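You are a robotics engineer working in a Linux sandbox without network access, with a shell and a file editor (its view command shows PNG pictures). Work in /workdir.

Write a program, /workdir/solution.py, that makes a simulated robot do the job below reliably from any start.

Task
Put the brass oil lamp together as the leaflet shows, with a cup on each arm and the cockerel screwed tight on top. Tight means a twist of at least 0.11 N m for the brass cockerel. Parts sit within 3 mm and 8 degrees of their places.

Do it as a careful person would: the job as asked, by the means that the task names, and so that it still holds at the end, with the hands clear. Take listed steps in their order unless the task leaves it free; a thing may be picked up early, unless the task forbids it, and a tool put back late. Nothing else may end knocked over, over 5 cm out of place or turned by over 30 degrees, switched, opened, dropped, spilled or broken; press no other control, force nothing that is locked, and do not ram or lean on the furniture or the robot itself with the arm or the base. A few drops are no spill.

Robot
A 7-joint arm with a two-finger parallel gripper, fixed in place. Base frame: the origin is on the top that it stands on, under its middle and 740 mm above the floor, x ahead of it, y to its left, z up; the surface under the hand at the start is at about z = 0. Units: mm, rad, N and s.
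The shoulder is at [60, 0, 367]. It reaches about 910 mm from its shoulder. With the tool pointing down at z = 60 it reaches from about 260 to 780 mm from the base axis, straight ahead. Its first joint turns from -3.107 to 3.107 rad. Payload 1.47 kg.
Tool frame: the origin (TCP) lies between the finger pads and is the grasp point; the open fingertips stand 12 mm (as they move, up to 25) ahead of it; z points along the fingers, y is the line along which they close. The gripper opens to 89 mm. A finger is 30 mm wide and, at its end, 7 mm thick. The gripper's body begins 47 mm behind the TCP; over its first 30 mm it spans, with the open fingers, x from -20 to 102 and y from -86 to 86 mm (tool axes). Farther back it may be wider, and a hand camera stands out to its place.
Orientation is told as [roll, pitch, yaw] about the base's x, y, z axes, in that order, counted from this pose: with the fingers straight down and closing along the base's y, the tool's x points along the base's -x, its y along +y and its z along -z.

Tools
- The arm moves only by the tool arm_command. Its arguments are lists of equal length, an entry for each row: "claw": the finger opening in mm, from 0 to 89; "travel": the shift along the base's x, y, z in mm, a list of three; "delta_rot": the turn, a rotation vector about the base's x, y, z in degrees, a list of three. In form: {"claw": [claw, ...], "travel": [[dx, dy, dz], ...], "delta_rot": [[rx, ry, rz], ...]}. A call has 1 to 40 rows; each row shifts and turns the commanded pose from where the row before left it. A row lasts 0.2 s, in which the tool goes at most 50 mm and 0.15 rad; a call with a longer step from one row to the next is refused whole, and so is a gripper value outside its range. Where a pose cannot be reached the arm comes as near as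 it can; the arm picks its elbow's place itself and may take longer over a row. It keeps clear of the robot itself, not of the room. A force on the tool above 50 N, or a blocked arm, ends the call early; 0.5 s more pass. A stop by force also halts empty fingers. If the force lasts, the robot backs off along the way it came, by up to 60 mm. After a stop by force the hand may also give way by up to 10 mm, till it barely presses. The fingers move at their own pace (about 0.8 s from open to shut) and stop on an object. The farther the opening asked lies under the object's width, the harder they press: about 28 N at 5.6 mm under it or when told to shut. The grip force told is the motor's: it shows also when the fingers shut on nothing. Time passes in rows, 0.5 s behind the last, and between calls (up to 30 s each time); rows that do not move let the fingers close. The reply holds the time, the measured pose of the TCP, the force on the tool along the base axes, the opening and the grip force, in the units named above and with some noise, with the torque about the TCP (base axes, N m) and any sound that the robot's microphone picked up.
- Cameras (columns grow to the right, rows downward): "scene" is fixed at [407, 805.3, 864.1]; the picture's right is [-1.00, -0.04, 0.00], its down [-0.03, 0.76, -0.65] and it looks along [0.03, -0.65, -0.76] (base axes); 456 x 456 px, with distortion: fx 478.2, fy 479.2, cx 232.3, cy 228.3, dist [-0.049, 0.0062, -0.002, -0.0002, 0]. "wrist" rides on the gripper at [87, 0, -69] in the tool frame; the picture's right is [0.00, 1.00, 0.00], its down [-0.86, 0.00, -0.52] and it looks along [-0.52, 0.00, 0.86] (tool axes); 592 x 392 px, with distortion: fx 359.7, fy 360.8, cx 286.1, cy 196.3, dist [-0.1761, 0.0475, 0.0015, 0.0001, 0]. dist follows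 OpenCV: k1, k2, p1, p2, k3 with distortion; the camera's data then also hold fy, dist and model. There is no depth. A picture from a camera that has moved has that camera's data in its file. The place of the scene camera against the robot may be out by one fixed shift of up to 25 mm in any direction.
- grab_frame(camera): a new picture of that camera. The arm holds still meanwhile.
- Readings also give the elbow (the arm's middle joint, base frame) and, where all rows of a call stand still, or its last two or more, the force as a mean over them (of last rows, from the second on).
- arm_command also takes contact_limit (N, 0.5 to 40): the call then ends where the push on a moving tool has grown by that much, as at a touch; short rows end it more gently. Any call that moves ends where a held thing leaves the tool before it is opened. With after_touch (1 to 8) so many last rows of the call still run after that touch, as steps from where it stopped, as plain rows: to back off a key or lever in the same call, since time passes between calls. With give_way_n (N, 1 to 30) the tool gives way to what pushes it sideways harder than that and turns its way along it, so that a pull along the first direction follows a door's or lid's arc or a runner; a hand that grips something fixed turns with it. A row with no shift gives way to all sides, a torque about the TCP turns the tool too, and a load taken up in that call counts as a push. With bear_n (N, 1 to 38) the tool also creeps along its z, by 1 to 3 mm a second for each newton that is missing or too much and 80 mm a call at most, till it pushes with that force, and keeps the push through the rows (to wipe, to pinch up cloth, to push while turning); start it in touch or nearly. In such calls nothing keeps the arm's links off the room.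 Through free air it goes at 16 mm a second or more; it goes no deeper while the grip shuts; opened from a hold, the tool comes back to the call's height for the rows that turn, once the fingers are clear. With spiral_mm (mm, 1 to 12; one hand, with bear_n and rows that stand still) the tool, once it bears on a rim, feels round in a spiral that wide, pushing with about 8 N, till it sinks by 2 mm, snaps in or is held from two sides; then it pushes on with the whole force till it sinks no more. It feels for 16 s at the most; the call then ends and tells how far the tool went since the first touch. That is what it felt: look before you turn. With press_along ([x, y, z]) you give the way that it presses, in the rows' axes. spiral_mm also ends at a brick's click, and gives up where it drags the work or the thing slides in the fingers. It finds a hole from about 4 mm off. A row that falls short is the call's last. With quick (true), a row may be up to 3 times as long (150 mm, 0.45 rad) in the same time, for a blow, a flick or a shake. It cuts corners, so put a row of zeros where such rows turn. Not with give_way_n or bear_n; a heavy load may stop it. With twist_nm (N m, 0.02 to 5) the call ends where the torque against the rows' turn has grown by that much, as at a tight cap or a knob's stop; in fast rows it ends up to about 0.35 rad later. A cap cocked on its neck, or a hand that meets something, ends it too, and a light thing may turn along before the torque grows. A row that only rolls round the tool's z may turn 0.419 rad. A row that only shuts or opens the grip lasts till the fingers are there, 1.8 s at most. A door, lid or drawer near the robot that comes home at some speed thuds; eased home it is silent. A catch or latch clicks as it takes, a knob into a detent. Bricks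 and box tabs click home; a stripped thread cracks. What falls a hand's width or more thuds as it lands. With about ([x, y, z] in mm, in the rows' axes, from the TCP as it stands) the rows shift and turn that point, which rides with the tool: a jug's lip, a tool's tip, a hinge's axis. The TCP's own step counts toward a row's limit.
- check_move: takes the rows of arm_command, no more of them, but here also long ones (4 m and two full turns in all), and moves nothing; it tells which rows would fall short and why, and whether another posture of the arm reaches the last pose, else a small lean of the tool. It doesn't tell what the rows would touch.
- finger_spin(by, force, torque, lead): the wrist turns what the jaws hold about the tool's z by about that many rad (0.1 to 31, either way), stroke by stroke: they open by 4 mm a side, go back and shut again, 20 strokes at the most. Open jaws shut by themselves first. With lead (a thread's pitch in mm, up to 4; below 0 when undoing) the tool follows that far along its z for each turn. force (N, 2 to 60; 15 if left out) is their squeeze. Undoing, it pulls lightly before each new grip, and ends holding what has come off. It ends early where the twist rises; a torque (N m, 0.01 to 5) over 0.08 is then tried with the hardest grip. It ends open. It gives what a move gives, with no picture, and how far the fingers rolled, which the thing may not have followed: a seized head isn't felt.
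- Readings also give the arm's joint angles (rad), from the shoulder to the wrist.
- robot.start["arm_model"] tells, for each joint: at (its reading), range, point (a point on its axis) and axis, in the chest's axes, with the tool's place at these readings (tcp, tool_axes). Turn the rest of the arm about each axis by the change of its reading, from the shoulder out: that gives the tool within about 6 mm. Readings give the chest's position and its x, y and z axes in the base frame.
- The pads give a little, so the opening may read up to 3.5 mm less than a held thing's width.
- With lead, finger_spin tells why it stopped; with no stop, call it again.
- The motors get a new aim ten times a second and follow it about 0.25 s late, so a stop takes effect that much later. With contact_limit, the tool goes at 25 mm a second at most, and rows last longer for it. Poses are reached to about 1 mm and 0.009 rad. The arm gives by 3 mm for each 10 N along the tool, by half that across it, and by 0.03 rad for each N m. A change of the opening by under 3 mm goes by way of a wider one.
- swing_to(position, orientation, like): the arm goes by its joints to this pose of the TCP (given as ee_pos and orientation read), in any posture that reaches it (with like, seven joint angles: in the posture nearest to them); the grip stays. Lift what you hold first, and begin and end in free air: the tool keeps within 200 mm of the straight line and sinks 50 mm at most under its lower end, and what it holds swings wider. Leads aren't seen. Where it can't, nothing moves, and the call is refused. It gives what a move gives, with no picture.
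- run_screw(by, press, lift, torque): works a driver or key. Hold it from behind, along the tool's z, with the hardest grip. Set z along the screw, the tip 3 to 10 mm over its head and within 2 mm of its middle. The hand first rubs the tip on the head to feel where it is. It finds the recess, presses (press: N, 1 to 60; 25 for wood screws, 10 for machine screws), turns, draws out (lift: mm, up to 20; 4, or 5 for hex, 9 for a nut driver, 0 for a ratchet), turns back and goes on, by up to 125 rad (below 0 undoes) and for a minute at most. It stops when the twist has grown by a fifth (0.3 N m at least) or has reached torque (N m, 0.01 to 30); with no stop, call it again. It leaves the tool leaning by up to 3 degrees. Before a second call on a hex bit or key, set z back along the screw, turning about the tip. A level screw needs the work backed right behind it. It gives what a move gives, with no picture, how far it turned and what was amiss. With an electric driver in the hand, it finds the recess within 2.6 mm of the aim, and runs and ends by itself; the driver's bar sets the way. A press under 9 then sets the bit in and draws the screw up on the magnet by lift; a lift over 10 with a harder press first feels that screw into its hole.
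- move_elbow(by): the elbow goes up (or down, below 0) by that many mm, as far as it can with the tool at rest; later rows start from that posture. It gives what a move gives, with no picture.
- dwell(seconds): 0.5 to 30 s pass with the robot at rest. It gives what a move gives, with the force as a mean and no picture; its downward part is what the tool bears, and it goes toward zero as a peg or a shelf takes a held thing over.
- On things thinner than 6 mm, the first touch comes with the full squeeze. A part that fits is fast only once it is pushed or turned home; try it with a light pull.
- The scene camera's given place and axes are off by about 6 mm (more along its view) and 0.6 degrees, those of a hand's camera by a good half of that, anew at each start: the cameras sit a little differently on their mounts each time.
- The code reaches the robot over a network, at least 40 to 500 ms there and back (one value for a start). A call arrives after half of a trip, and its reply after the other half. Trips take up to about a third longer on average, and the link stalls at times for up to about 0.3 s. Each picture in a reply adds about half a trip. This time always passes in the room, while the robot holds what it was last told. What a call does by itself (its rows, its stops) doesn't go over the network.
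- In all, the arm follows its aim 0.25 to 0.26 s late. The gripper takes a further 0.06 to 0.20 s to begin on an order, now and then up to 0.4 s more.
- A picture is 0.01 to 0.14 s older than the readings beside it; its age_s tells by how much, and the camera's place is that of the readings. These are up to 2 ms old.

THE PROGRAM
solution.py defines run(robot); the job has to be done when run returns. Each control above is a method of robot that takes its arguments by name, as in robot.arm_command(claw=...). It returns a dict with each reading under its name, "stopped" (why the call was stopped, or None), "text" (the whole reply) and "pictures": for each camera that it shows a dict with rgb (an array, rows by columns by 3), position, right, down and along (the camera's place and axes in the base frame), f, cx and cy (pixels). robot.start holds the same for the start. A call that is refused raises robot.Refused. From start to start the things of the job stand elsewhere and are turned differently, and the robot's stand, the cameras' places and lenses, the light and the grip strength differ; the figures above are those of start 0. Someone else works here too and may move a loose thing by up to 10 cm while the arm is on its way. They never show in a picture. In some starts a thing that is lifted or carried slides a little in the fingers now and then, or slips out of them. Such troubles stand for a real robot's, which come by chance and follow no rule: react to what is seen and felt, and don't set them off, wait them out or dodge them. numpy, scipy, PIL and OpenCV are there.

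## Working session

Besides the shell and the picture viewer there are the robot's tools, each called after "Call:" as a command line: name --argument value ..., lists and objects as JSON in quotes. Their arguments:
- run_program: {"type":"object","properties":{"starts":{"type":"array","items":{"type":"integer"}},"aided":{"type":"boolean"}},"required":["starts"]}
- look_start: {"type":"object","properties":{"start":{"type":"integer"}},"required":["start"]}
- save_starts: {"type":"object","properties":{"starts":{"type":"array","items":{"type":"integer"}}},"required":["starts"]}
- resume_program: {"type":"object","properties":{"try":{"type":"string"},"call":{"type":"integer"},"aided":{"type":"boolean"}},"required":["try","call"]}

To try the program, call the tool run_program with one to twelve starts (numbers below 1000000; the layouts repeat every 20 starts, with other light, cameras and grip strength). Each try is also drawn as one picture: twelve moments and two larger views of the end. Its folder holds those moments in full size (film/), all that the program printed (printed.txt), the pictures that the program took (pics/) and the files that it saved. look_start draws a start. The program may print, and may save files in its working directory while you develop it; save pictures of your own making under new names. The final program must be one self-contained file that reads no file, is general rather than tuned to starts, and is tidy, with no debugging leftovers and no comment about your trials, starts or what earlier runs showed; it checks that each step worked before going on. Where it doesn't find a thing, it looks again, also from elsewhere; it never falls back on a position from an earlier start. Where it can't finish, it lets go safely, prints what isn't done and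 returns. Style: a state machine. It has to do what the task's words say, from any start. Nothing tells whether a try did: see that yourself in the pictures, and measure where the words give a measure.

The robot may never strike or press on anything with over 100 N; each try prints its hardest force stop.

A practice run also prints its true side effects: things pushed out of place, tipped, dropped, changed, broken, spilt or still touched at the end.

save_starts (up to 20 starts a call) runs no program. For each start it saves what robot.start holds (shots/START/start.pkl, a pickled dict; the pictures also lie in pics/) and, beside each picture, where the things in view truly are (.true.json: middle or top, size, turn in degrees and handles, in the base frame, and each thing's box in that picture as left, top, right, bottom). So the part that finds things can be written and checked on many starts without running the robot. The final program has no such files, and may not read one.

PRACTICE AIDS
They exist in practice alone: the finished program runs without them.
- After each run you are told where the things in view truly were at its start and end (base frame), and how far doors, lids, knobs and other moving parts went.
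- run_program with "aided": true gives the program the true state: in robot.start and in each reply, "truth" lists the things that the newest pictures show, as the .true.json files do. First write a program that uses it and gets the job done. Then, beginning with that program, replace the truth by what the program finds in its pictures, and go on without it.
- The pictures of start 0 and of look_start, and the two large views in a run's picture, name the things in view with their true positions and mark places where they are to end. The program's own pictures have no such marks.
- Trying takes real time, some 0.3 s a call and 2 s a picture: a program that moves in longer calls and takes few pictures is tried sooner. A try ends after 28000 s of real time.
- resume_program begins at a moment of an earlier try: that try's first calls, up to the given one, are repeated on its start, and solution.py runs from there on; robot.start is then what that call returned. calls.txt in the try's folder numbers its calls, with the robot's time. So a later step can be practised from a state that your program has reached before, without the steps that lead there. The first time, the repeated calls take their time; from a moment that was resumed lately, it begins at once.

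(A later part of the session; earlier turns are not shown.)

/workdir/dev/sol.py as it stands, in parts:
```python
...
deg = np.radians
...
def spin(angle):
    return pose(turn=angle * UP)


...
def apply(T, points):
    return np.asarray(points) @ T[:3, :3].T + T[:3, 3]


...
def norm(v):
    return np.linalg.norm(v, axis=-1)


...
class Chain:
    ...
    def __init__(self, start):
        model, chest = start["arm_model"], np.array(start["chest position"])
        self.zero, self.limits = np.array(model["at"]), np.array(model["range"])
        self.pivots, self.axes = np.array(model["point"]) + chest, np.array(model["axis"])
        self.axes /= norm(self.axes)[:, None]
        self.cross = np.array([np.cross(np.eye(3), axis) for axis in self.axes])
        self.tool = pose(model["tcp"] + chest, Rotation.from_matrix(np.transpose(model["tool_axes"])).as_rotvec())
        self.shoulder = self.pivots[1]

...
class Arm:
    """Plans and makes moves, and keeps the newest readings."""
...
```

```bash
cd /workdir && cat dev/build.sh dev/recorder.py dev/replay.py dev/fake.py; wc -l dev/*.py
```

```text
#!/bin/bash
# build.sh [final]: joins src/*.py into solution.py; dev builds also record every call in rec.pkl
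cd /workdir; cat src/[a-z]_*.py > dev/sol.py; cp dev/sol.py solution.py
[ "$1" = final ] || cat dev/recorder.py >> solution.py
python3 -c "import ast;ast.parse(open('/workdir/solution.py').read())"


class _Rec:
    def __init__(self, robot):
        import pickle
        self._r, self.start, self.Refused = robot, robot.start, robot.Refused
        self._f, self._p = open("rec.pkl", "wb"), pickle
        pickle.dump(("start", {}, dict(robot.start)), self._f)

    def __getattr__(self, name):
        def call(**k):
            try:
                out = getattr(self._r, name)(**k)
            except self.Refused as e:
                self._p.dump((name, k, str(e)), self._f); self._f.flush()
                raise
            self._p.dump((name, k, dict(out)), self._f); self._f.flush()
            return out
        return call


_run = run


def run(robot):
    _run(_Rec(robot))
import pickle,glob
def load(run):
    d=glob.glob(f'/workdir/runs/{int(run):03d}_*')[0]; out=[]; f=open(d+'/rec.pkl','rb')
    while True:
        try: out.append(pickle.load(f))
        except Exception: return out
class End(BaseException): pass
class Replay:
    class Refused(Exception): pass
    def __init__(s,run): s.L=load(run); s.start=s.L[0][2]; s.i=0
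    def __getattr__(s,name):
        def call(**k):
            s.i+=1
            if s.i>=len(s.L) or s.L[s.i][0]!=name: raise End(f'{s.i} {name}')
            if isinstance(s.L[s.i][2],str): raise s.Refused(s.L[s.i][2])
            return s.L[s.i][2]
        return call
# kinematic stand-in for planning tests: moves instantly, always returns the start picture
import pickle,numpy as np, sol
from scipy.spatial.transform import Rotation as Rot
class Fake:
    class Refused(Exception): pass
    def __init__(s,i):
        s.start=pickle.load(open(f'/workdir/shots/{i}/start.pkl','rb')); s.r=dict(s.start); s.ch=sol.Chain(s.start); s.n=0
    def set(s,T,q):
        q,ok=s.ch.solve(T[None],[q]); s.n+=1
        s.r=dict(s.r,ee_pos=T[:3,3].tolist(),orientation=Rot.from_matrix(T[:3,:3]@sol.FINGERS_DOWN).as_euler('xyz').tolist(),stopped=None); s.r['joint angles']=q[0].tolist(); return s.r
    def T(s,p,o):
        T=sol.pose(p,Rot.from_euler('xyz',o).as_rotvec()); T[:3,:3]=T[:3,:3]@sol.FINGERS_DOWN; return T
    def swing_to(s,position,orientation,like): return s.set(s.T(position,orientation),like)
    def arm_command(s,claw,travel,delta_rot,**k):
        for t,w in zip(travel,delta_rot):
            T=s.T(s.r['ee_pos'],s.r['orientation']); T[:3,3]+=t; T[:3,:3]=Rot.from_rotvec(w,degrees=True).as_matrix()@T[:3,:3]; s.set(T,s.r['joint angles']); s.n-=1
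        s.r['width']=claw[-1]; s.n+=1; return s.r
    def check_move(s,**k): return {}
    def grab_frame(s,camera): return s.start
   42 dev/base.py
   15 dev/e1.py
   32 dev/e2.py
   44 dev/e3.py
   19 dev/fake.py
   12 dev/geo.py
   30 dev/kin.py
   19 dev/mont.py
   26 dev/recorder.py
   18 dev/rect.py
   17 dev/replay.py
   71 dev/shapefit.py
   18 dev/show.py
  919 dev/sol.py
   64 dev/vis.py
 1346 total
```

View /workdir/start0/pics/000_scene.png

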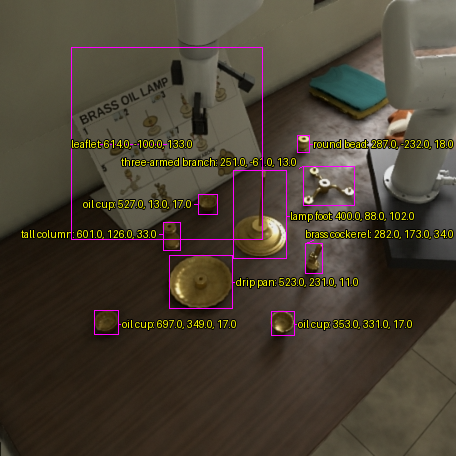

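```bash
cd /workdir && cat dev/shapefit.py dev/vis.py dev/show.py; ls runs/005_start0 runs/005_start0/pics; cat runs/005_start0/printed.txt; cat shots/0/pics/000_scene.true.json | head -c 2500
```

```text
from vis import *; import pickle,json
from scipy.optimize import least_squares
np.set_printoptions(precision=2,suppress=True,linewidth=170)
P0=dict(
bead=[(14,0),(14,3),(9,6),(14,12),(16.5,18),(14,25),(9,30),(14,33),(14,36)],
column=[(16,0),(16,3),(11,6),(16,13),(18,19),(15,28),(11,38),(9,52),(13,55),(10,58),(14,62),(14,66)],
cup=[(11,0),(11,12),(17,17),(21,24),(22.7,34)],
foot=[(62,0),(62,4),(56,5),(55,9),(50,10),(44,19),(30,24),(16,31),(14,35),(18,39),(18,41),(3.9,41.1),(3.9,205)],
pan=[(45,0),(60,6),(66.5,14),(13,14.1),(13,22)],
branch=[(14,0),(14,26),(13,12),(22,17),(31,16),(46,5),(60,3),(6,2),(11,8),(11,11),(3.5,11.1),(3.5,21),(66,3.6)],
cock=[(14.5,0),(14.5,14),(10,19),(4,22),(-4,22),(4,22),(4,27),(-4,27),(13,31),(17,38),(17,48),(7,46),(-1,43),(-8,46),(-20,42),(-16,32),(-26,55),(-19,65),(-13,62),(24,57),(20,64),(12,68),(9,62),(5,5)])
def build(k,p):
    if k=='branch':
        X=p[12][0]; arm=tube(list(p[2:7]),p[12][1])+turned(list(p[7:12]),20,X)
        return turned(list(p[:2]))+[a@Rz(i*2*np.pi/3).T for i in range(3) for a in arm]
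    if k=='cock':
        h=p[23][0]
        return turned(list(p[:4]))+[slab(p[i],h) for i in ([4,5,6,7],[7,6,8,9,12,15],[9,10,11,12],[12,13,14,15],[13,14,16,17,18],[10,19,20,21,22,11])]
    return turned(list(p))
A=pickle.load(open('../runs/003_start0/log.pkl','rb')); B=pickle.load(open('../runs/004_start3/log.pkl','rb'))
C=pickle.load(open('../runs/002_start0/log.pkl','rb'))
objs={'cupA':('cup',353,331,0),'cupB':('cup',527,13,0),'panA':('pan',523,231,0),'colA':('column',601,126,0),'footA':('foot',400,88,0),'beadA':('bead',287,-232,0),'brA':('branch',251,-61,-41),'ckA':('cock',282,173,57),
 'beadB':('bead',177,-556,0),'ckB':('cock',154,-658,-126),'brB':('branch',330,-628,-104),'colB':('column',109,-268,0),'cupC':('cup',232,-481,0)}
obs=[(0,A[7],['cupA']),(0,A[8],['cupA']),(0,A[9],['panA','colA']),(0,A[10],['panA']),(0,A[11],['colA','cupB']),(0,A[12],['footA','cupB','beadA','brA']),(0,A[13],['footA','brA']),(0,A[14],['footA','colA','cupB','panA']),(0,A[16],['beadA','brA']),(0,A[17],['brA']),(0,A[19],['ckA','footA']),(0,C[0],['panA','colA','cupB','footA']),
 (1,B[0],['beadB','ckB']),(1,B[1],['ckB','brB']),(1,B[2],['ckB']),(1,B[3],['brB']),(1,B[4],['colB'])]
views=[View(o[1]) for o in obs]
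X={k:np.array([v[1],v[2],np.radians(v[3])],float) for k,v in objs.items()}; X['brA']=np.array([240,-72,np.radians(-71)]); X['brB']=np.array([334,-612,np.radians(-104)])
try: P,X,M=pickle.load(open('shape.pkl','rb'))
except: P={k:np.array(v,float) for k,v in P0.items()}; M=np.zeros((2,6))
def pack(): return np.concatenate([M.ravel()]+[X[k] for k in X]+[P[k].ravel() for k in P])
def unpack(x):
    M=x[:12].reshape(2,6); i=12; Xn={};Pn={}
    for k in X: Xn[k]=x[i:i+3]; i+=3
    for k in P: Pn[k]=x[i:i+P[k].size].reshape(-1,2); i+=P[k].size
    return Pn,Xn,M
def draw(sel):
    ims=[]
    for vi,k in sel:
        v=views[vi]; v.mount(M[obs[vi][0]]); pc=build(objs[k][0],P[objs[k][0]]); R=Rz(X[k][2]); t=np.r_[X[k][:2],0]
        o=outline(v,pc,R,t); uv=v.proj(points(pc,o)@R.T+t); lo=np.maximum(uv.min(0)-8,0).astype(int); hi=np.minimum(uv.max(0)+8,v.size).astype(int); s=300/max(hi-lo)
        im=cv2.resize((255*(v.rgb[lo[1]:hi[1],lo[0]:hi[0],::-1]/255)**.7).astype(np.uint8),None,fx=s,fy=s,interpolation=cv2.INTER_CUBIC)
        for q in (uv-lo+.5)*s-.5: cv2.circle(im,tuple(np.round(q).astype(int).tolist()),1,(255,0,0),-1)
        im=im[:300,:300][::-1,::-1]; ims.append(cv2.copyMakeBorder(im,0,300-im.shape[0],0,300-im.shape[1],0))
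    cv2.imwrite('v.png',np.vstack([np.hstack(ims[i:i+6]) for i in range(0,len(ims),6)]))
if __name__=='__main__':
  import sys
  for reach,free in eval(sys.argv[1]):
    D=[]
    for (m,_,ks),v in zip(obs,views):
        v.mount(M[m])
        for k in ks:
            pc=build(objs[k][0],P[objs[k][0]]); R=Rz(X[k][2]); t=np.r_[X[k][:2],0]
            o=outline(v,pc,R,t); uv=v.proj(points(pc,o)@R.T+t); off,ok=edges(v,uv,o[:,4:],reach)
            D.append((m,v,k,o[ok],(uv+off[:,None]*o[:,4:])[ok]))
    x0=pack(); pr=np.concatenate([np.array(v,float).ravel() for v in P0.values()])
    w=np.concatenate([np.array([(1/2,1/2 if (z not in(0,205,36,66,34,22,26)) else 20) for r,z in v]).ravel() for v in P0.values()])*(1 if free else 50)
    def res(x):
        Pn,Xn,Mn=unpack(x); pcs={k:build(k,Pn[k]) for k in Pn}; r=[]
        for m,v,k,o,y in D:
            v.mount(Mn[m]); r.append(((v.proj(points(pcs[objs[k][0]],o)@Rz(Xn[k][2]).T+np.r_[Xn[k][:2],0])-y)*o[:,4:]).sum(1))
        return np.concatenate(r+[(x[-len(pr):]-pr)*w,(Mn/[4,4,4,.006,.006,.006]).ravel()]+[(Xn[k]-X[k])*.01 for k in X])
    nd=sum(len(d[3]) for d in D); x=x0.copy(); r=res(x); J=np.array([(res(x+1e-4*e)-r)/1e-4 for e in np.eye(len(x))]).T
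    dx=np.zeros(len(x))
    for it in range(8):
        e=r+J@dx; W=np.ones(len(r)); W[:nd]=1/(1+(e[:nd]/max(.6,reach/(3+it)))**2)
        dx=-np.linalg.solve(J.T@(J*W[:,None]),J.T@(W*r))
    P,X,M=unpack(x+dx); print(reach,nd,np.median(abs(res(x+dx)[:nd])))
  print(M[:,:3],np.degrees(M[:,3:])); print({k:np.round(v*[1,1,57.3],1).tolist() for k,v in X.items()})
  for k in P: print(k,[tuple(a) for a in np.round(P[k],1).tolist()])
  pickle.dump((P,X,M),open('shape.pkl','wb'))
  draw([(0,'cupA'),(2,'panA'),(3,'panA'),(6,'footA'),(5,'footA'),(9,'brA'),(12,'beadB'),(13,'ckB'),(14,'ckB'),(15,'brB'),(16,'colB'),(10,'ckA')])
import numpy as np, cv2
from scipy.spatial.transform import Rotation as Rot
def ring(r,z,n=32,x=0.):
    a=np.arange(n)*2*np.pi/n
    return np.c_[x+r*np.cos(a),r*np.sin(a),np.full(n,z)]
def turned(profile,n=32,x=0.):
    return [np.vstack([ring(*a,n,x),ring(*b,n,x)]) for a,b in zip(profile,profile[1:])]
def Rz(a): return Rot.from_euler('z',a).as_matrix()
def tube(path,r):
    a=np.arange(10)*2*np.pi/10; path=np.array(path); t=np.gradient(path,axis=0); t/=np.linalg.norm(t,axis=1)[:,None]
    rings=[np.c_[x-tz*r*np.cos(a),r*np.sin(a),z+tx*r*np.cos(a)] for (x,z),(tx,tz) in zip(path,t)]
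    return [np.vstack(p) for p in zip(rings,rings[1:])]
def slab(poly,h): return np.array([(x,y,z) for x,z in poly for y in(-h,h)],float)
class View:
    W,H=720,480
    def __init__(s,c):
        Kd=np.array([[c['f'],0,c['cx']],[0,c.get('fy',c['f']),c['cy']],[0,0,1.]])
        h,w=c['rgb'].shape[:2]; s.size=(int(w*1.2),int(h*1.2)); s.f=c['f']; s.c=np.array(s.size)/2
        Kn=np.array([[s.f,0,s.c[0]],[0,s.f,s.c[1]],[0,0,1.]])
        mx,my=cv2.initUndistortRectifyMap(Kd,np.array(c.get('dist',np.zeros(5))),None,Kn,s.size,cv2.CV_32FC1)
        s.rgb=cv2.remap(c['rgb'].astype(np.float32),mx,my,cv2.INTER_CUBIC,borderMode=cv2.BORDER_REPLICATE).clip(0,255)
        s.valid=(mx>1)&(my>1)&(mx<w-2)&(my<h-2)
        s.R0=Rot.from_matrix(np.c_[c['right'],c['down'],c['along']]).as_matrix(); s.p0=np.array(c['position'],float)
        s.mount(np.zeros(6))
        l=np.log(cv2.GaussianBlur(s.rgb,(0,0),.7)+6); s.gb=l[...,1]-l[...,2]; s.rg=l[...,0]-l[...,1]
        bg=cv2.medianBlur((s.gb.clip(0,.38)*600).astype(np.uint8),61)/600
        s.brass=np.clip((s.gb-.36-.42*bg)/.16+.5,0,1)
        s.brass=np.maximum(s.brass,np.clip((s.rgb[...,0]-215)/25,0,1)*np.clip((s.rgb[...,0]-s.rgb[...,2])/40+.4,0,1)).astype(np.float32)
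    def mount(s,m):
        s.R=s.R0@Rot.from_rotvec(m[3:]).as_matrix(); s.p=s.p0+s.R0@m[:3]
    def proj(s,P):
        X=(P-s.p)@s.R
        return X[...,:2]/np.maximum(X[...,2:],1)*s.f+s.c
def outline(v,pieces,R,t,gap=2.5):
    hulls=[]
    for k,p in enumerate(pieces):
        uv=v.proj(p@R.T+t); i=cv2.convexHull(uv.astype(np.float32),returnPoints=False)[:,0]; hulls.append((i,uv[i]))
    al=np.vstack([h[1] for h in hulls]); lo=al.min(0)-4; S=4
    m=np.zeros((np.minimum(al.max(0)+4-lo,1500)*S).astype(int)[::-1],np.uint8)
    for _,uv in hulls: cv2.fillConvexPoly(m,np.round((uv-lo)*S*16).astype(np.int32),1,shift=4)
    out=[]
    for k,(i,uv) in enumerate(hulls):
        e=np.roll(uv,-1,0)-uv; L=np.linalg.norm(e,axis=1)+1e-9; cum=np.r_[0,np.cumsum(L)]
        s=np.arange(gap/2,cum[-1],gap); j=np.searchsorted(cum,s)-1; f=(s-cum[j])/L[j]
        n=np.c_[e[j,1],-e[j,0]]/L[j,None]; q=uv[j]+e[j]*f[:,None]
        o=np.clip(np.round((q+n*.6-lo)*S).astype(int),0,np.array(m.shape[::-1])-1)
        o2=np.clip(np.round((q+n*2.5-lo)*S).astype(int),0,np.array(m.shape[::-1])-1)
        ok=(m[o[:,1],o[:,0]]==0)&(m[o2[:,1],o2[:,0]]==0)
        out.append(np.c_[np.full(len(s),k),i[j],np.roll(i,-1)[j],f,n][ok])
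    return np.vstack(out)
def points(pieces,o):
    V=np.vstack(pieces); off=np.cumsum([0]+[len(p) for p in pieces])[o[:,0].astype(int)]
    return V[off+o[:,1].astype(int)]*(1-o[:,3:4])+V[off+o[:,2].astype(int)]*o[:,3:4]
def edges(v,uv,n,reach):
    s=np.arange(-reach-4,reach+4.01,.5); g=(uv[:,None]+s[None,:,None]*n[:,None]).astype(np.float32)
    sm=lambda im:cv2.remap(im,g[...,0],g[...,1],cv2.INTER_LINEAR)
    rgb=sm(v.rgb); ok=sm(v.valid.astype(np.float32)).min(1)>.99
    k=np.r_[np.ones(7)/7,0,0,-np.ones(6)/6]
    st=cv2.filter2D(sm(v.brass),-1,k[None].astype(np.float32),borderType=cv2.BORDER_REPLICATE)
    d=np.zeros_like(st); d[:,1:-1]=np.linalg.norm(np.sqrt(rgb[:,2:])-np.sqrt(rgb[:,:-2]),axis=2)
    peak=(d>=np.roll(d,1,1))&(d>np.roll(d,-1,1))&(abs(s)<=reach)
    w=peak*st.clip(0)*d/(d+.7)*(1-.3*(s/reach)**2); j=w.argmax(1).clip(1,len(s)-2); a=np.arange(len(uv))
    l,m,r=d[a,j-1],d[a,j],d[a,j+1]; off=s[j]+.5*np.clip(.5*(l-r)/np.minimum(l-2*m+r,-1e-3),-1,1)
    return off,ok&(w[a,j]>.1)
import sys,pickle,cv2,numpy as np
L=pickle.load(open(sys.argv[1]+'/log.pkl','rb'))
idx=eval(sys.argv[2]); nc=int(sys.argv[3]); sc=float(sys.argv[4]) if len(sys.argv)>4 else 1
g=float(sys.argv[5]) if len(sys.argv)>5 else 0.7
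crop=eval(sys.argv[6]) if len(sys.argv)>6 else None
ims=[]
for i in idx:
    im=L[i]['rgb'][:,:,::-1]
    if L[i]['cam']=='wrist': im=im[::-1,::-1]
    if crop: im=im[crop[1]:crop[3],crop[0]:crop[2]]
    im=(255*(im/255.)**g).astype(np.uint8)
    im=cv2.resize(im,None,fx=sc,fy=sc,interpolation=cv2.INTER_CUBIC if sc>1 else cv2.INTER_AREA)
    cv2.putText(im,f"{i} {L[i]['tag']}",(5,15),0,0.5,(0,255,255),1)
    ims.append(im)
h=max(i.shape[0] for i in ims); w=max(i.shape[1] for i in ims)
ims=[cv2.copyMakeBorder(i,0,h-i.shape[0],0,w-i.shape[1],0) for i in ims]
while len(ims)%nc: ims.append(np.zeros_like(ims[0]))
cv2.imwrite('/workdir/dev/v.png',np.vstack([np.hstack(ims[j:j+nc]) for j in range(0,len(ims),nc)]))
runs/005_start0:
calls.txt
film
film.png
pics
printed.txt
rec.pkl
solution.py

runs/005_start0/pics:
000_scene.json
000_scene.png
000_wrist.json
000_wrist.png
006_wrist.json
006_wrist.png
009_wrist.json
009_wrist.png
011_wrist.json
011_wrist.png
013_wrist.json
013_wrist.png
016_wrist.json
016_wrist.png
018_wrist.json
018_wrist.png
021_wrist.json
021_wrist.png
023_wrist.json
023_wrist.png
026_wrist.json
026_wrist.png
029_wrist.json
029_wrist.png
leaflet [545.387 -31.913] -136.0 0.75773525 [495.387 158.087   0.   ]
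foot [400.1  90.   -0. ]; pan [524.  229.4   0. ]; cup [353.1 332.7   0. ]; cup [527.6  11.6   0. ]; cup [699.4 347.4  -0. ]; column [601.1 124.7   0. ]; cockerel [281.2 175.8   0. ]; bead [   8.1 -366.     0. ]; branch [239.2 -71.1  -0. ]
(array([0.975, 0.697, 0.719, 0.875, 0.776, 0.879, 0.808, 0.343, 0.822]), array([1540.,  935.,  338.,  417.,  277.,  560.,  349.,   67.,  951.])) [ 3.219 -1.689  2.216  0.001  0.     0.004]
foot [400.2  88.5  -0.5]; pan [523.7 229.8   0.2]; cup [353.4 330.3   0. ]; cup [525.9  13.5   0.3]; cup [695.8 346.5   0. ]; column [599.9 125.2  -0. ]; cockerel [283.9 174.5   0.1]; bead [  10.2 -363.     0. ]; branch [241.3 -72.6  -0. ]
(array([0.94 , 0.731, 0.793, 0.834, 0.787, 0.863, 0.804, 0.278, 0.774]), array([3404., 1711.,  575.,  759.,  442.,  991.,  715.,  115., 1790.])) [ 3.042 -1.059 -0.858  0.     0.001  0.002]
(array([0.941, 0.756, 0.798, 0.829, 0.777, 0.865, 0.812, 0.288, 0.775]), array([3441., 1715.,  569.,  768.,  443.,  980.,  720.,  111., 1812.])) [ 3.03  -0.948 -0.782  0.001  0.001  0.002]
foot [399.9  88.1  -0.3]; pan [523.1 230.1  -0.3]; cup [352.4 330.9  -0.2]; cup [526.1  12.8   0.5]; cup [696.9 348.2  -0.2]; column [600.3 125.2   0.4]; cockerel [282.5 174.4   0.3]; bead [   7.9 -366.5    0.1]; branch [240.2 -74.1   0.1]
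{"time_s": 0.0, "things": [{"name": "lamp foot", "centre": [400.0, 88.0, 102.0], "size": [124.0, 124.0, 205.0], "yaw": 104.0, "tilt": 0, "foot_top_z": [0.0, 205.0], "box": [233, 170, 286, 258]}, {"name": "drip pan", "centre": [523.0, 231.0, 11.0], "size": [134.0, 134.0, 22.0], "yaw": 47.0, "tilt": 0, "foot_top_z": [0.0, 22.0], "box": [169, 255, 232, 308]}, {"name": "tall column", "centre": [601.0, 126.0, 33.0], "size": [36.0, 35.0, 66.0], "yaw": 163.0, "tilt": 0, "foot_top_z": [0.0, 66.0], "box": [163, 222, 180, 250]}, {"name": "three-armed branch", "centre": [251.0, -61.0, 13.0], "size": [135.0, 120.0, 27.0], "yaw": -41.0, "tilt": 0, "foot_top_z": [-1.0, 26.0], "box": [303, 166, 354, 205]}, {"name": "oil cup", "centre": [697.0, 349.0, 17.0], "size": [46.0, 46.0, 34.0], "yaw": 46.0, "tilt": 0, "foot_top_z": [0.0, 34.0], "box": [94, 310, 118, 334]}, {"name": "oil cup", "centre": [527.0, 13.0, 17.0], "size": [46.0, 46.0, 34.0], "yaw": -149.0, "tilt": 0, "foot_top_z": [0.0, 34.0], "box": [198, 194, 217, 214]}, {"name": "oil cup", "centre": [353.0, 331.0, 17.0], "size": [46.0, 46.0, 34.0], "yaw": 155.0, "tilt": 0, "foot_top_z": [0.0, 34.0], "box": [271, 311, 294, 335]}, {"name": "round bead", "centre": [287.0, -232.0, 18.0], "size": [32.0, 30.0, 36.0], "yaw": -165.0, "tilt": 0, "foot_top_z": [0.0, 36.0], "box": [297, 135, 309, 152]}, {"name": "brass cockerel", "centre": [282.0, 173.0, 34.0], "size": [51.0, 29.0, 68.0], "yaw": 57.0, "tilt": 0, "foot_top_z": [0.0, 68.0], "box": [305, 243, 322, 273]}, {"name": "leaflet", "centre": [614.0, -100.0, 133.0], "size": [420.0, 193.0, 265.0], "yaw": -135.0, "tilt": 0, "foot_top_z": [0.0, 265.0], "box": [71, 47, 262, 239]}]}
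```

```bash
cd /workdir && cat > dev/replay.py <<'EOF'
import pickle,glob
def folder(run,start=None):
    return glob.glob(f'/workdir/runs/{int(run):03d}_*'+('' if start is None else f'start{start}'))[0]
def load(run,start=None):
    out=[]; f=open(folder(run,start)+'/rec.pkl','rb')
    while True:
        try: out.append(pickle.load(f))
        except Exception: return out
class End(BaseException): pass
class Replay:
    class Refused(Exception): pass
    def __init__(s,run,start=None): s.L=load(run,start); s.start=s.L[0][2]; s.i=0
    def __getattr__(s,name):
        def call(**k):
            s.i+=1
            if s.i>=len(s.L) or s.L[s.i][0]!=name: raise End(f'{s.i} {name}')
            if isinstance(s.L[s.i][2],str): raise s.Refused(s.L[s.i][2])
            return s.L[s.i][2]
        return call
EOF
cat > dev/pics.py <<'EOF'
# pics.py run start 'indices' columns scale [crop]: montage of a try's pictures (wrist ones turned upright)
import sys,glob,cv2,numpy as np
from replay import folder
d=folder(sys.argv[1],sys.argv[2]); files=sorted(glob.glob(d+'/pics/*.png'))
sel=eval(sys.argv[3]); nc=int(sys.argv[4]); sc=float(sys.argv[5]); crop=eval(sys.argv[6]) if len(sys.argv)>6 else None
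files=[f for f in files if int(f.split('/')[-1].split('_')[0]) in sel]
ims=[]
for f in files:
    im=cv2.imread(f)
    if 'wrist' in f: im=im[::-1,::-1]
    if crop: im=im[crop[1]:crop[3],crop[0]:crop[2]]
    im=cv2.resize((255*(im/255.)**.75).astype(np.uint8),None,fx=sc,fy=sc,interpolation=cv2.INTER_CUBIC if sc>1 else cv2.INTER_AREA)
    cv2.putText(im,f.split('/')[-1][:-4],(5,15),0,0.5,(0,255,255),1); ims.append(im)
h=max(i.shape[0] for i in ims); w=max(i.shape[1] for i in ims)
ims=[cv2.copyMakeBorder(i,0,h-i.shape[0],0,w-i.shape[1],0) for i in ims]
while len(ims)%nc: ims.append(np.zeros_like(ims[0]))
cv2.imwrite('/workdir/dev/v.png',np.vstack([np.hstack(ims[j:j+nc]) for j in range(0,len(ims),nc)]))
EOF
cd dev && python3 pics.py 5 0 'range(1,40)' 3 0.9; cat ../runs/005_start0/calls.txt | cut -c1-160 | head -40
```

```text
1 1.9 s arm_command
2 4.5 s swing_to
3 6.0 s swing_to
4 10.9 s swing_to
5 11.0 s grab_frame
6 13.2 s swing_to
7 13.3 s grab_frame
8 15.5 s swing_to
9 15.6 s grab_frame
10 17.9 s swing_to
11 18.0 s grab_frame
12 20.2 s swing_to
13 20.3 s grab_frame
14 22.4 s swing_to
15 22.4 s grab_frame
16 53.0 s swing_to
17 53.1 s grab_frame
18 55.9 s swing_to
19 56.0 s grab_frame
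20 61.1 s swing_to
21 61.1 s grab_frame
22 66.7 s swing_to
23 66.8 s grab_frame
```

View /workdir/dev/v.png

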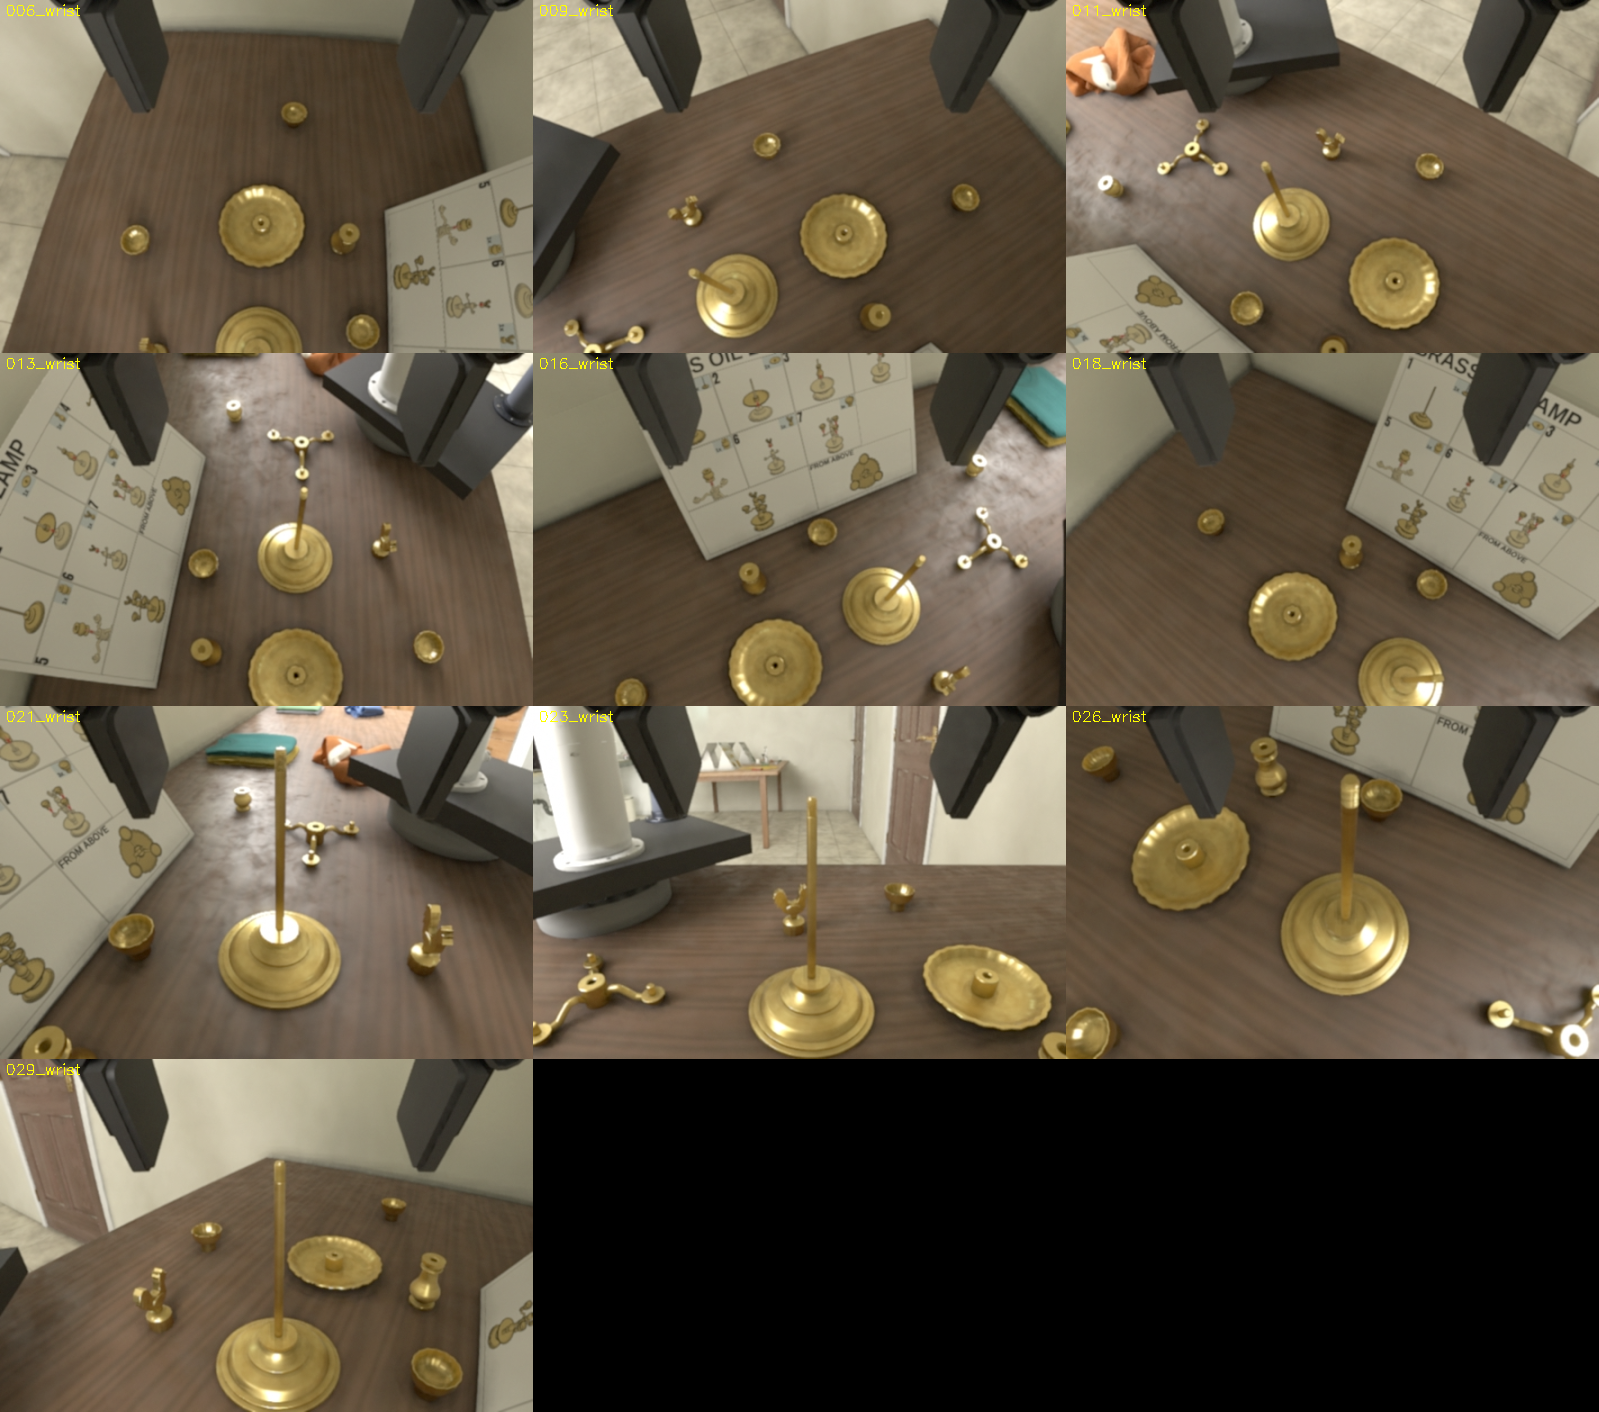

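```bash
cd /workdir/dev && cat > t1.py <<'EOF'
import sol, json, numpy as np, pickle
from sol import *
from replay import load
np.set_printoptions(precision=2,suppress=True,linewidth=170)
for s in (0,3,18):
    L=load(5,s); A=Arm(type('R',(),{'start':L[0][2]})); print(A.offset)
    out=[]
    for i,(n,k,r) in enumerate(L):
        if n=='grab_frame':
            A.reading=L[i-1][2]; out.append(np.array(r['pictures']['wrist']['position'])-apply(A.T,A.CAMERA))
    print(np.array(out).T)
print(np.array(L[0][2]['arm_model']['range']).T)
print(L[1][2]['text'])
for i in range(20):
    th=json.load(open(f'../shots/{i}/pics/000_scene.true.json'))['things']
    lf=[t for t in th if t['name']=='leaflet'][0]; ft=[t for t in th if t['name']=='lamp foot'][0]
    R=spin(deg(lf['yaw']))[:2,:2]
    print(i,ft['centre'][:2],' '.join(f"{t['name'].split()[-1][:4]}{tuple(((np.array(t['centre'][:2])-ft['centre'][:2])@R).round().astype(int).tolist())}".replace(' ','') for t in th if t is not ft), 'r_cock',[round(norm(t['centre'][:2])) for t in th if 'cock' in t['name']])
EOF
python3 t1.py
```

```text
[ 0.94 -0.47  0.17]
[[ 0.97  0.99  1.02  1.04  0.89  1.27  0.65  0.82  1.    0.88]
 [-0.27 -0.59 -0.76 -0.71 -0.78 -0.37 -0.53 -0.72 -0.43 -0.33]
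 [ 0.07 -0.39 -0.13 -0.09  0.07 -0.17  0.04 -0.42 -0.05 -0.34]]
[ 0.4   0.73 -0.1 ]
[[ 0.39  0.3   0.42  0.43  0.39  0.78  0.2   0.7   0.69  0.7 ]
 [ 0.71  1.03  0.63  0.37  0.93  0.83  0.37  0.72  1.05  0.28]
 [-0.13 -0.23 -0.13 -0.27 -0.33 -0.17  0.04 -0.24  0.23  0.18]]
[-0.4  0.7 -0.2]
[[-0.88 -0.62 -0.72 -0.54 -0.64 -0.51 -0.63 -0.47 -0.63 -0.51]
 [ 0.65  0.85  0.45  0.5   0.8   0.99  0.4   0.61  0.77  0.38]
 [-0.41 -0.37 -0.03 -0.37 -0.59 -0.75  0.02 -0.08 -0.33 -0.22]]
[[-3.05 -2.02 -3.05 -0.05 -3.05 -1.66 -3.05]
 [ 3.05  2.06  3.05  3.16  3.05  3.11  3.05]]
clock: 1.9
ee_pos: [245.8, -470.2, 419.0]
orientation: [0.0, 0.0, 0.002]
ft_force: [0.2, -0.5, -0.9]
ft_torque: [0.01, 0.02, -0.01]
width: 88.8
grip_force: 0.1
joint angles: [-1.126, 0.089, -0.072, 1.67, 0.007, 1.381, 1.941]
elbow: [89.2, -73.3, 651.3]
joints allow a turn about the tool's z of: [1.047, -4.887]
chest position: [0.2, -0.0, 366.9]
chest axes: [[1.0, 0.0, 0.0], [0.0, 1.0, 0.0], [0.0, 0.0, 1.0]]
0 [400.0, 88.0] pan(-188,-14) colu(-169,115) bran(211,0) cup(-395,25) cup(-37,143) cup(-139,-205) bead(306,146) cock(23,-144) leaf(-18,284) r_cock [331]Traceback (most recent call last):
  File "/workdir/dev/t1.py", line 16, in <module>
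    lf=[t for t in th if t['name']=='leaflet'][0]; ft=[t for t in th if t['name']=='lamp foot'][0]
       ~~~~~~~~~~~~~~~~~~~~~~~~~~~~~~~~~~~~~~~^^^
IndexError: list index out of range
```

```bash
cd /workdir/dev && cat > truth.py <<'EOF'
import json,numpy as np
def things(i):
    out={}
    for cam in ('scene','wrist'):
        try:
            for t in json.load(open(f'/workdir/shots/{i%20}/pics/000_{cam}.true.json'))['things']: out[(t['name'],tuple(t['centre']))]=t
        except FileNotFoundError: pass
    return list(out.values())
EOF
cat > t1.py <<'EOF'
from sol import *
from truth import things
for i in range(20):
    th=things(i)
    lf=[t for t in th if t['name']=='leaflet']; ft=[t for t in th if t['name']=='lamp foot'][0]
    R=spin(deg(lf[0]['yaw'] if lf else 0))[:2,:2]
    P=np.array([(np.array(t['centre'][:2])-ft['centre'][:2])@R for t in th if t['name']!='leaflet'])
    print(i,len(P),bool(lf),ft['centre'][:2],'x',P[:,0].min().round(),P[:,0].max().round(),'y',P[:,1].min().round(),P[:,1].max().round(),'base',(-np.array(ft['centre'][:2])@R).round(),'r_cock',[round(norm(t['centre'][:2])) for t in th if 'cock' in t['name']])
EOF
python3 t1.py
```

```text
0 9 True [400.0, 88.0] x -395.0 306.0 y -205.0 146.0 base [ 345. -221.] r_cock [331]
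1 9 False [324.0, 154.0] x -51.0 342.0 y -395.0 146.0 base [-324. -154.] r_cock [420]
2 9 False [300.0, -131.0] x -248.0 475.0 y -255.0 54.0 base [-300.  131.] r_cock [473]
3 9 False [301.0, -336.0] x -192.0 29.0 y -322.0 334.0 base [-301.  336.] r_cock [676]
4 9 False [445.0, 104.0] x -223.0 290.0 y -195.0 333.0 base [-445. -104.] r_cock [223]
5 9 False [390.0, 198.0] x -148.0 362.0 y -368.0 157.0 base [-390. -198.] r_cock [368]
6 9 True [444.0, 51.0] x -473.0 411.0 y -116.0 178.0 base [ 302. -329.] r_cock [282]
7 9 True [409.0, 169.0] x -398.0 248.0 y -42.0 205.0 base [ 392. -205.] r_cock [305]
8 9 False [356.0, 201.0] x -140.0 427.0 y -413.0 243.0 base [-356. -201.] r_cock [303]
9 9 False [276.0, 365.0] x -227.0 117.0 y -125.0 347.0 base [-276. -365.] r_cock [245]
10 9 True [284.0, 50.0] x -590.0 264.0 y -4.0 216.0 base [ 236. -165.] r_cock [254]
11 9 True [311.0, 190.0] x -433.0 236.0 y 0.0 381.0 base [358. -67.] r_cock [286]
12 9 True [509.0, 80.0] x -294.0 353.0 y -244.0 15.0 base [ 382. -345.] r_cock [272]
13 9 False [515.0, 59.0] x -230.0 220.0 y -171.0 379.0 base [-515.  -59.] r_cock [435]
14 9 True [318.0, 202.0] x -422.0 223.0 y 0.0 250.0 base [369. -76.] r_cock [361]
15 9 True [521.0, 31.0] x -356.0 255.0 y -171.0 98.0 base [ 390. -346.] r_cock [249]
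16 9 True [247.0, -331.0] x -463.0 258.0 y -262.0 120.0 base [-331. -247.] r_cock [508]
17 9 True [489.0, 30.0] x -277.0 370.0 y -318.0 46.0 base [ 378. -312.] r_cock [264]
18 9 True [591.0, -188.0] x -266.0 437.0 y -128.0 247.0 base [ 611. -104.] r_cock [312]
19 9 True [448.0, 291.0] x -499.0 190.0 y -173.0 54.0 base [-458. -275.] r_cock [650]
```

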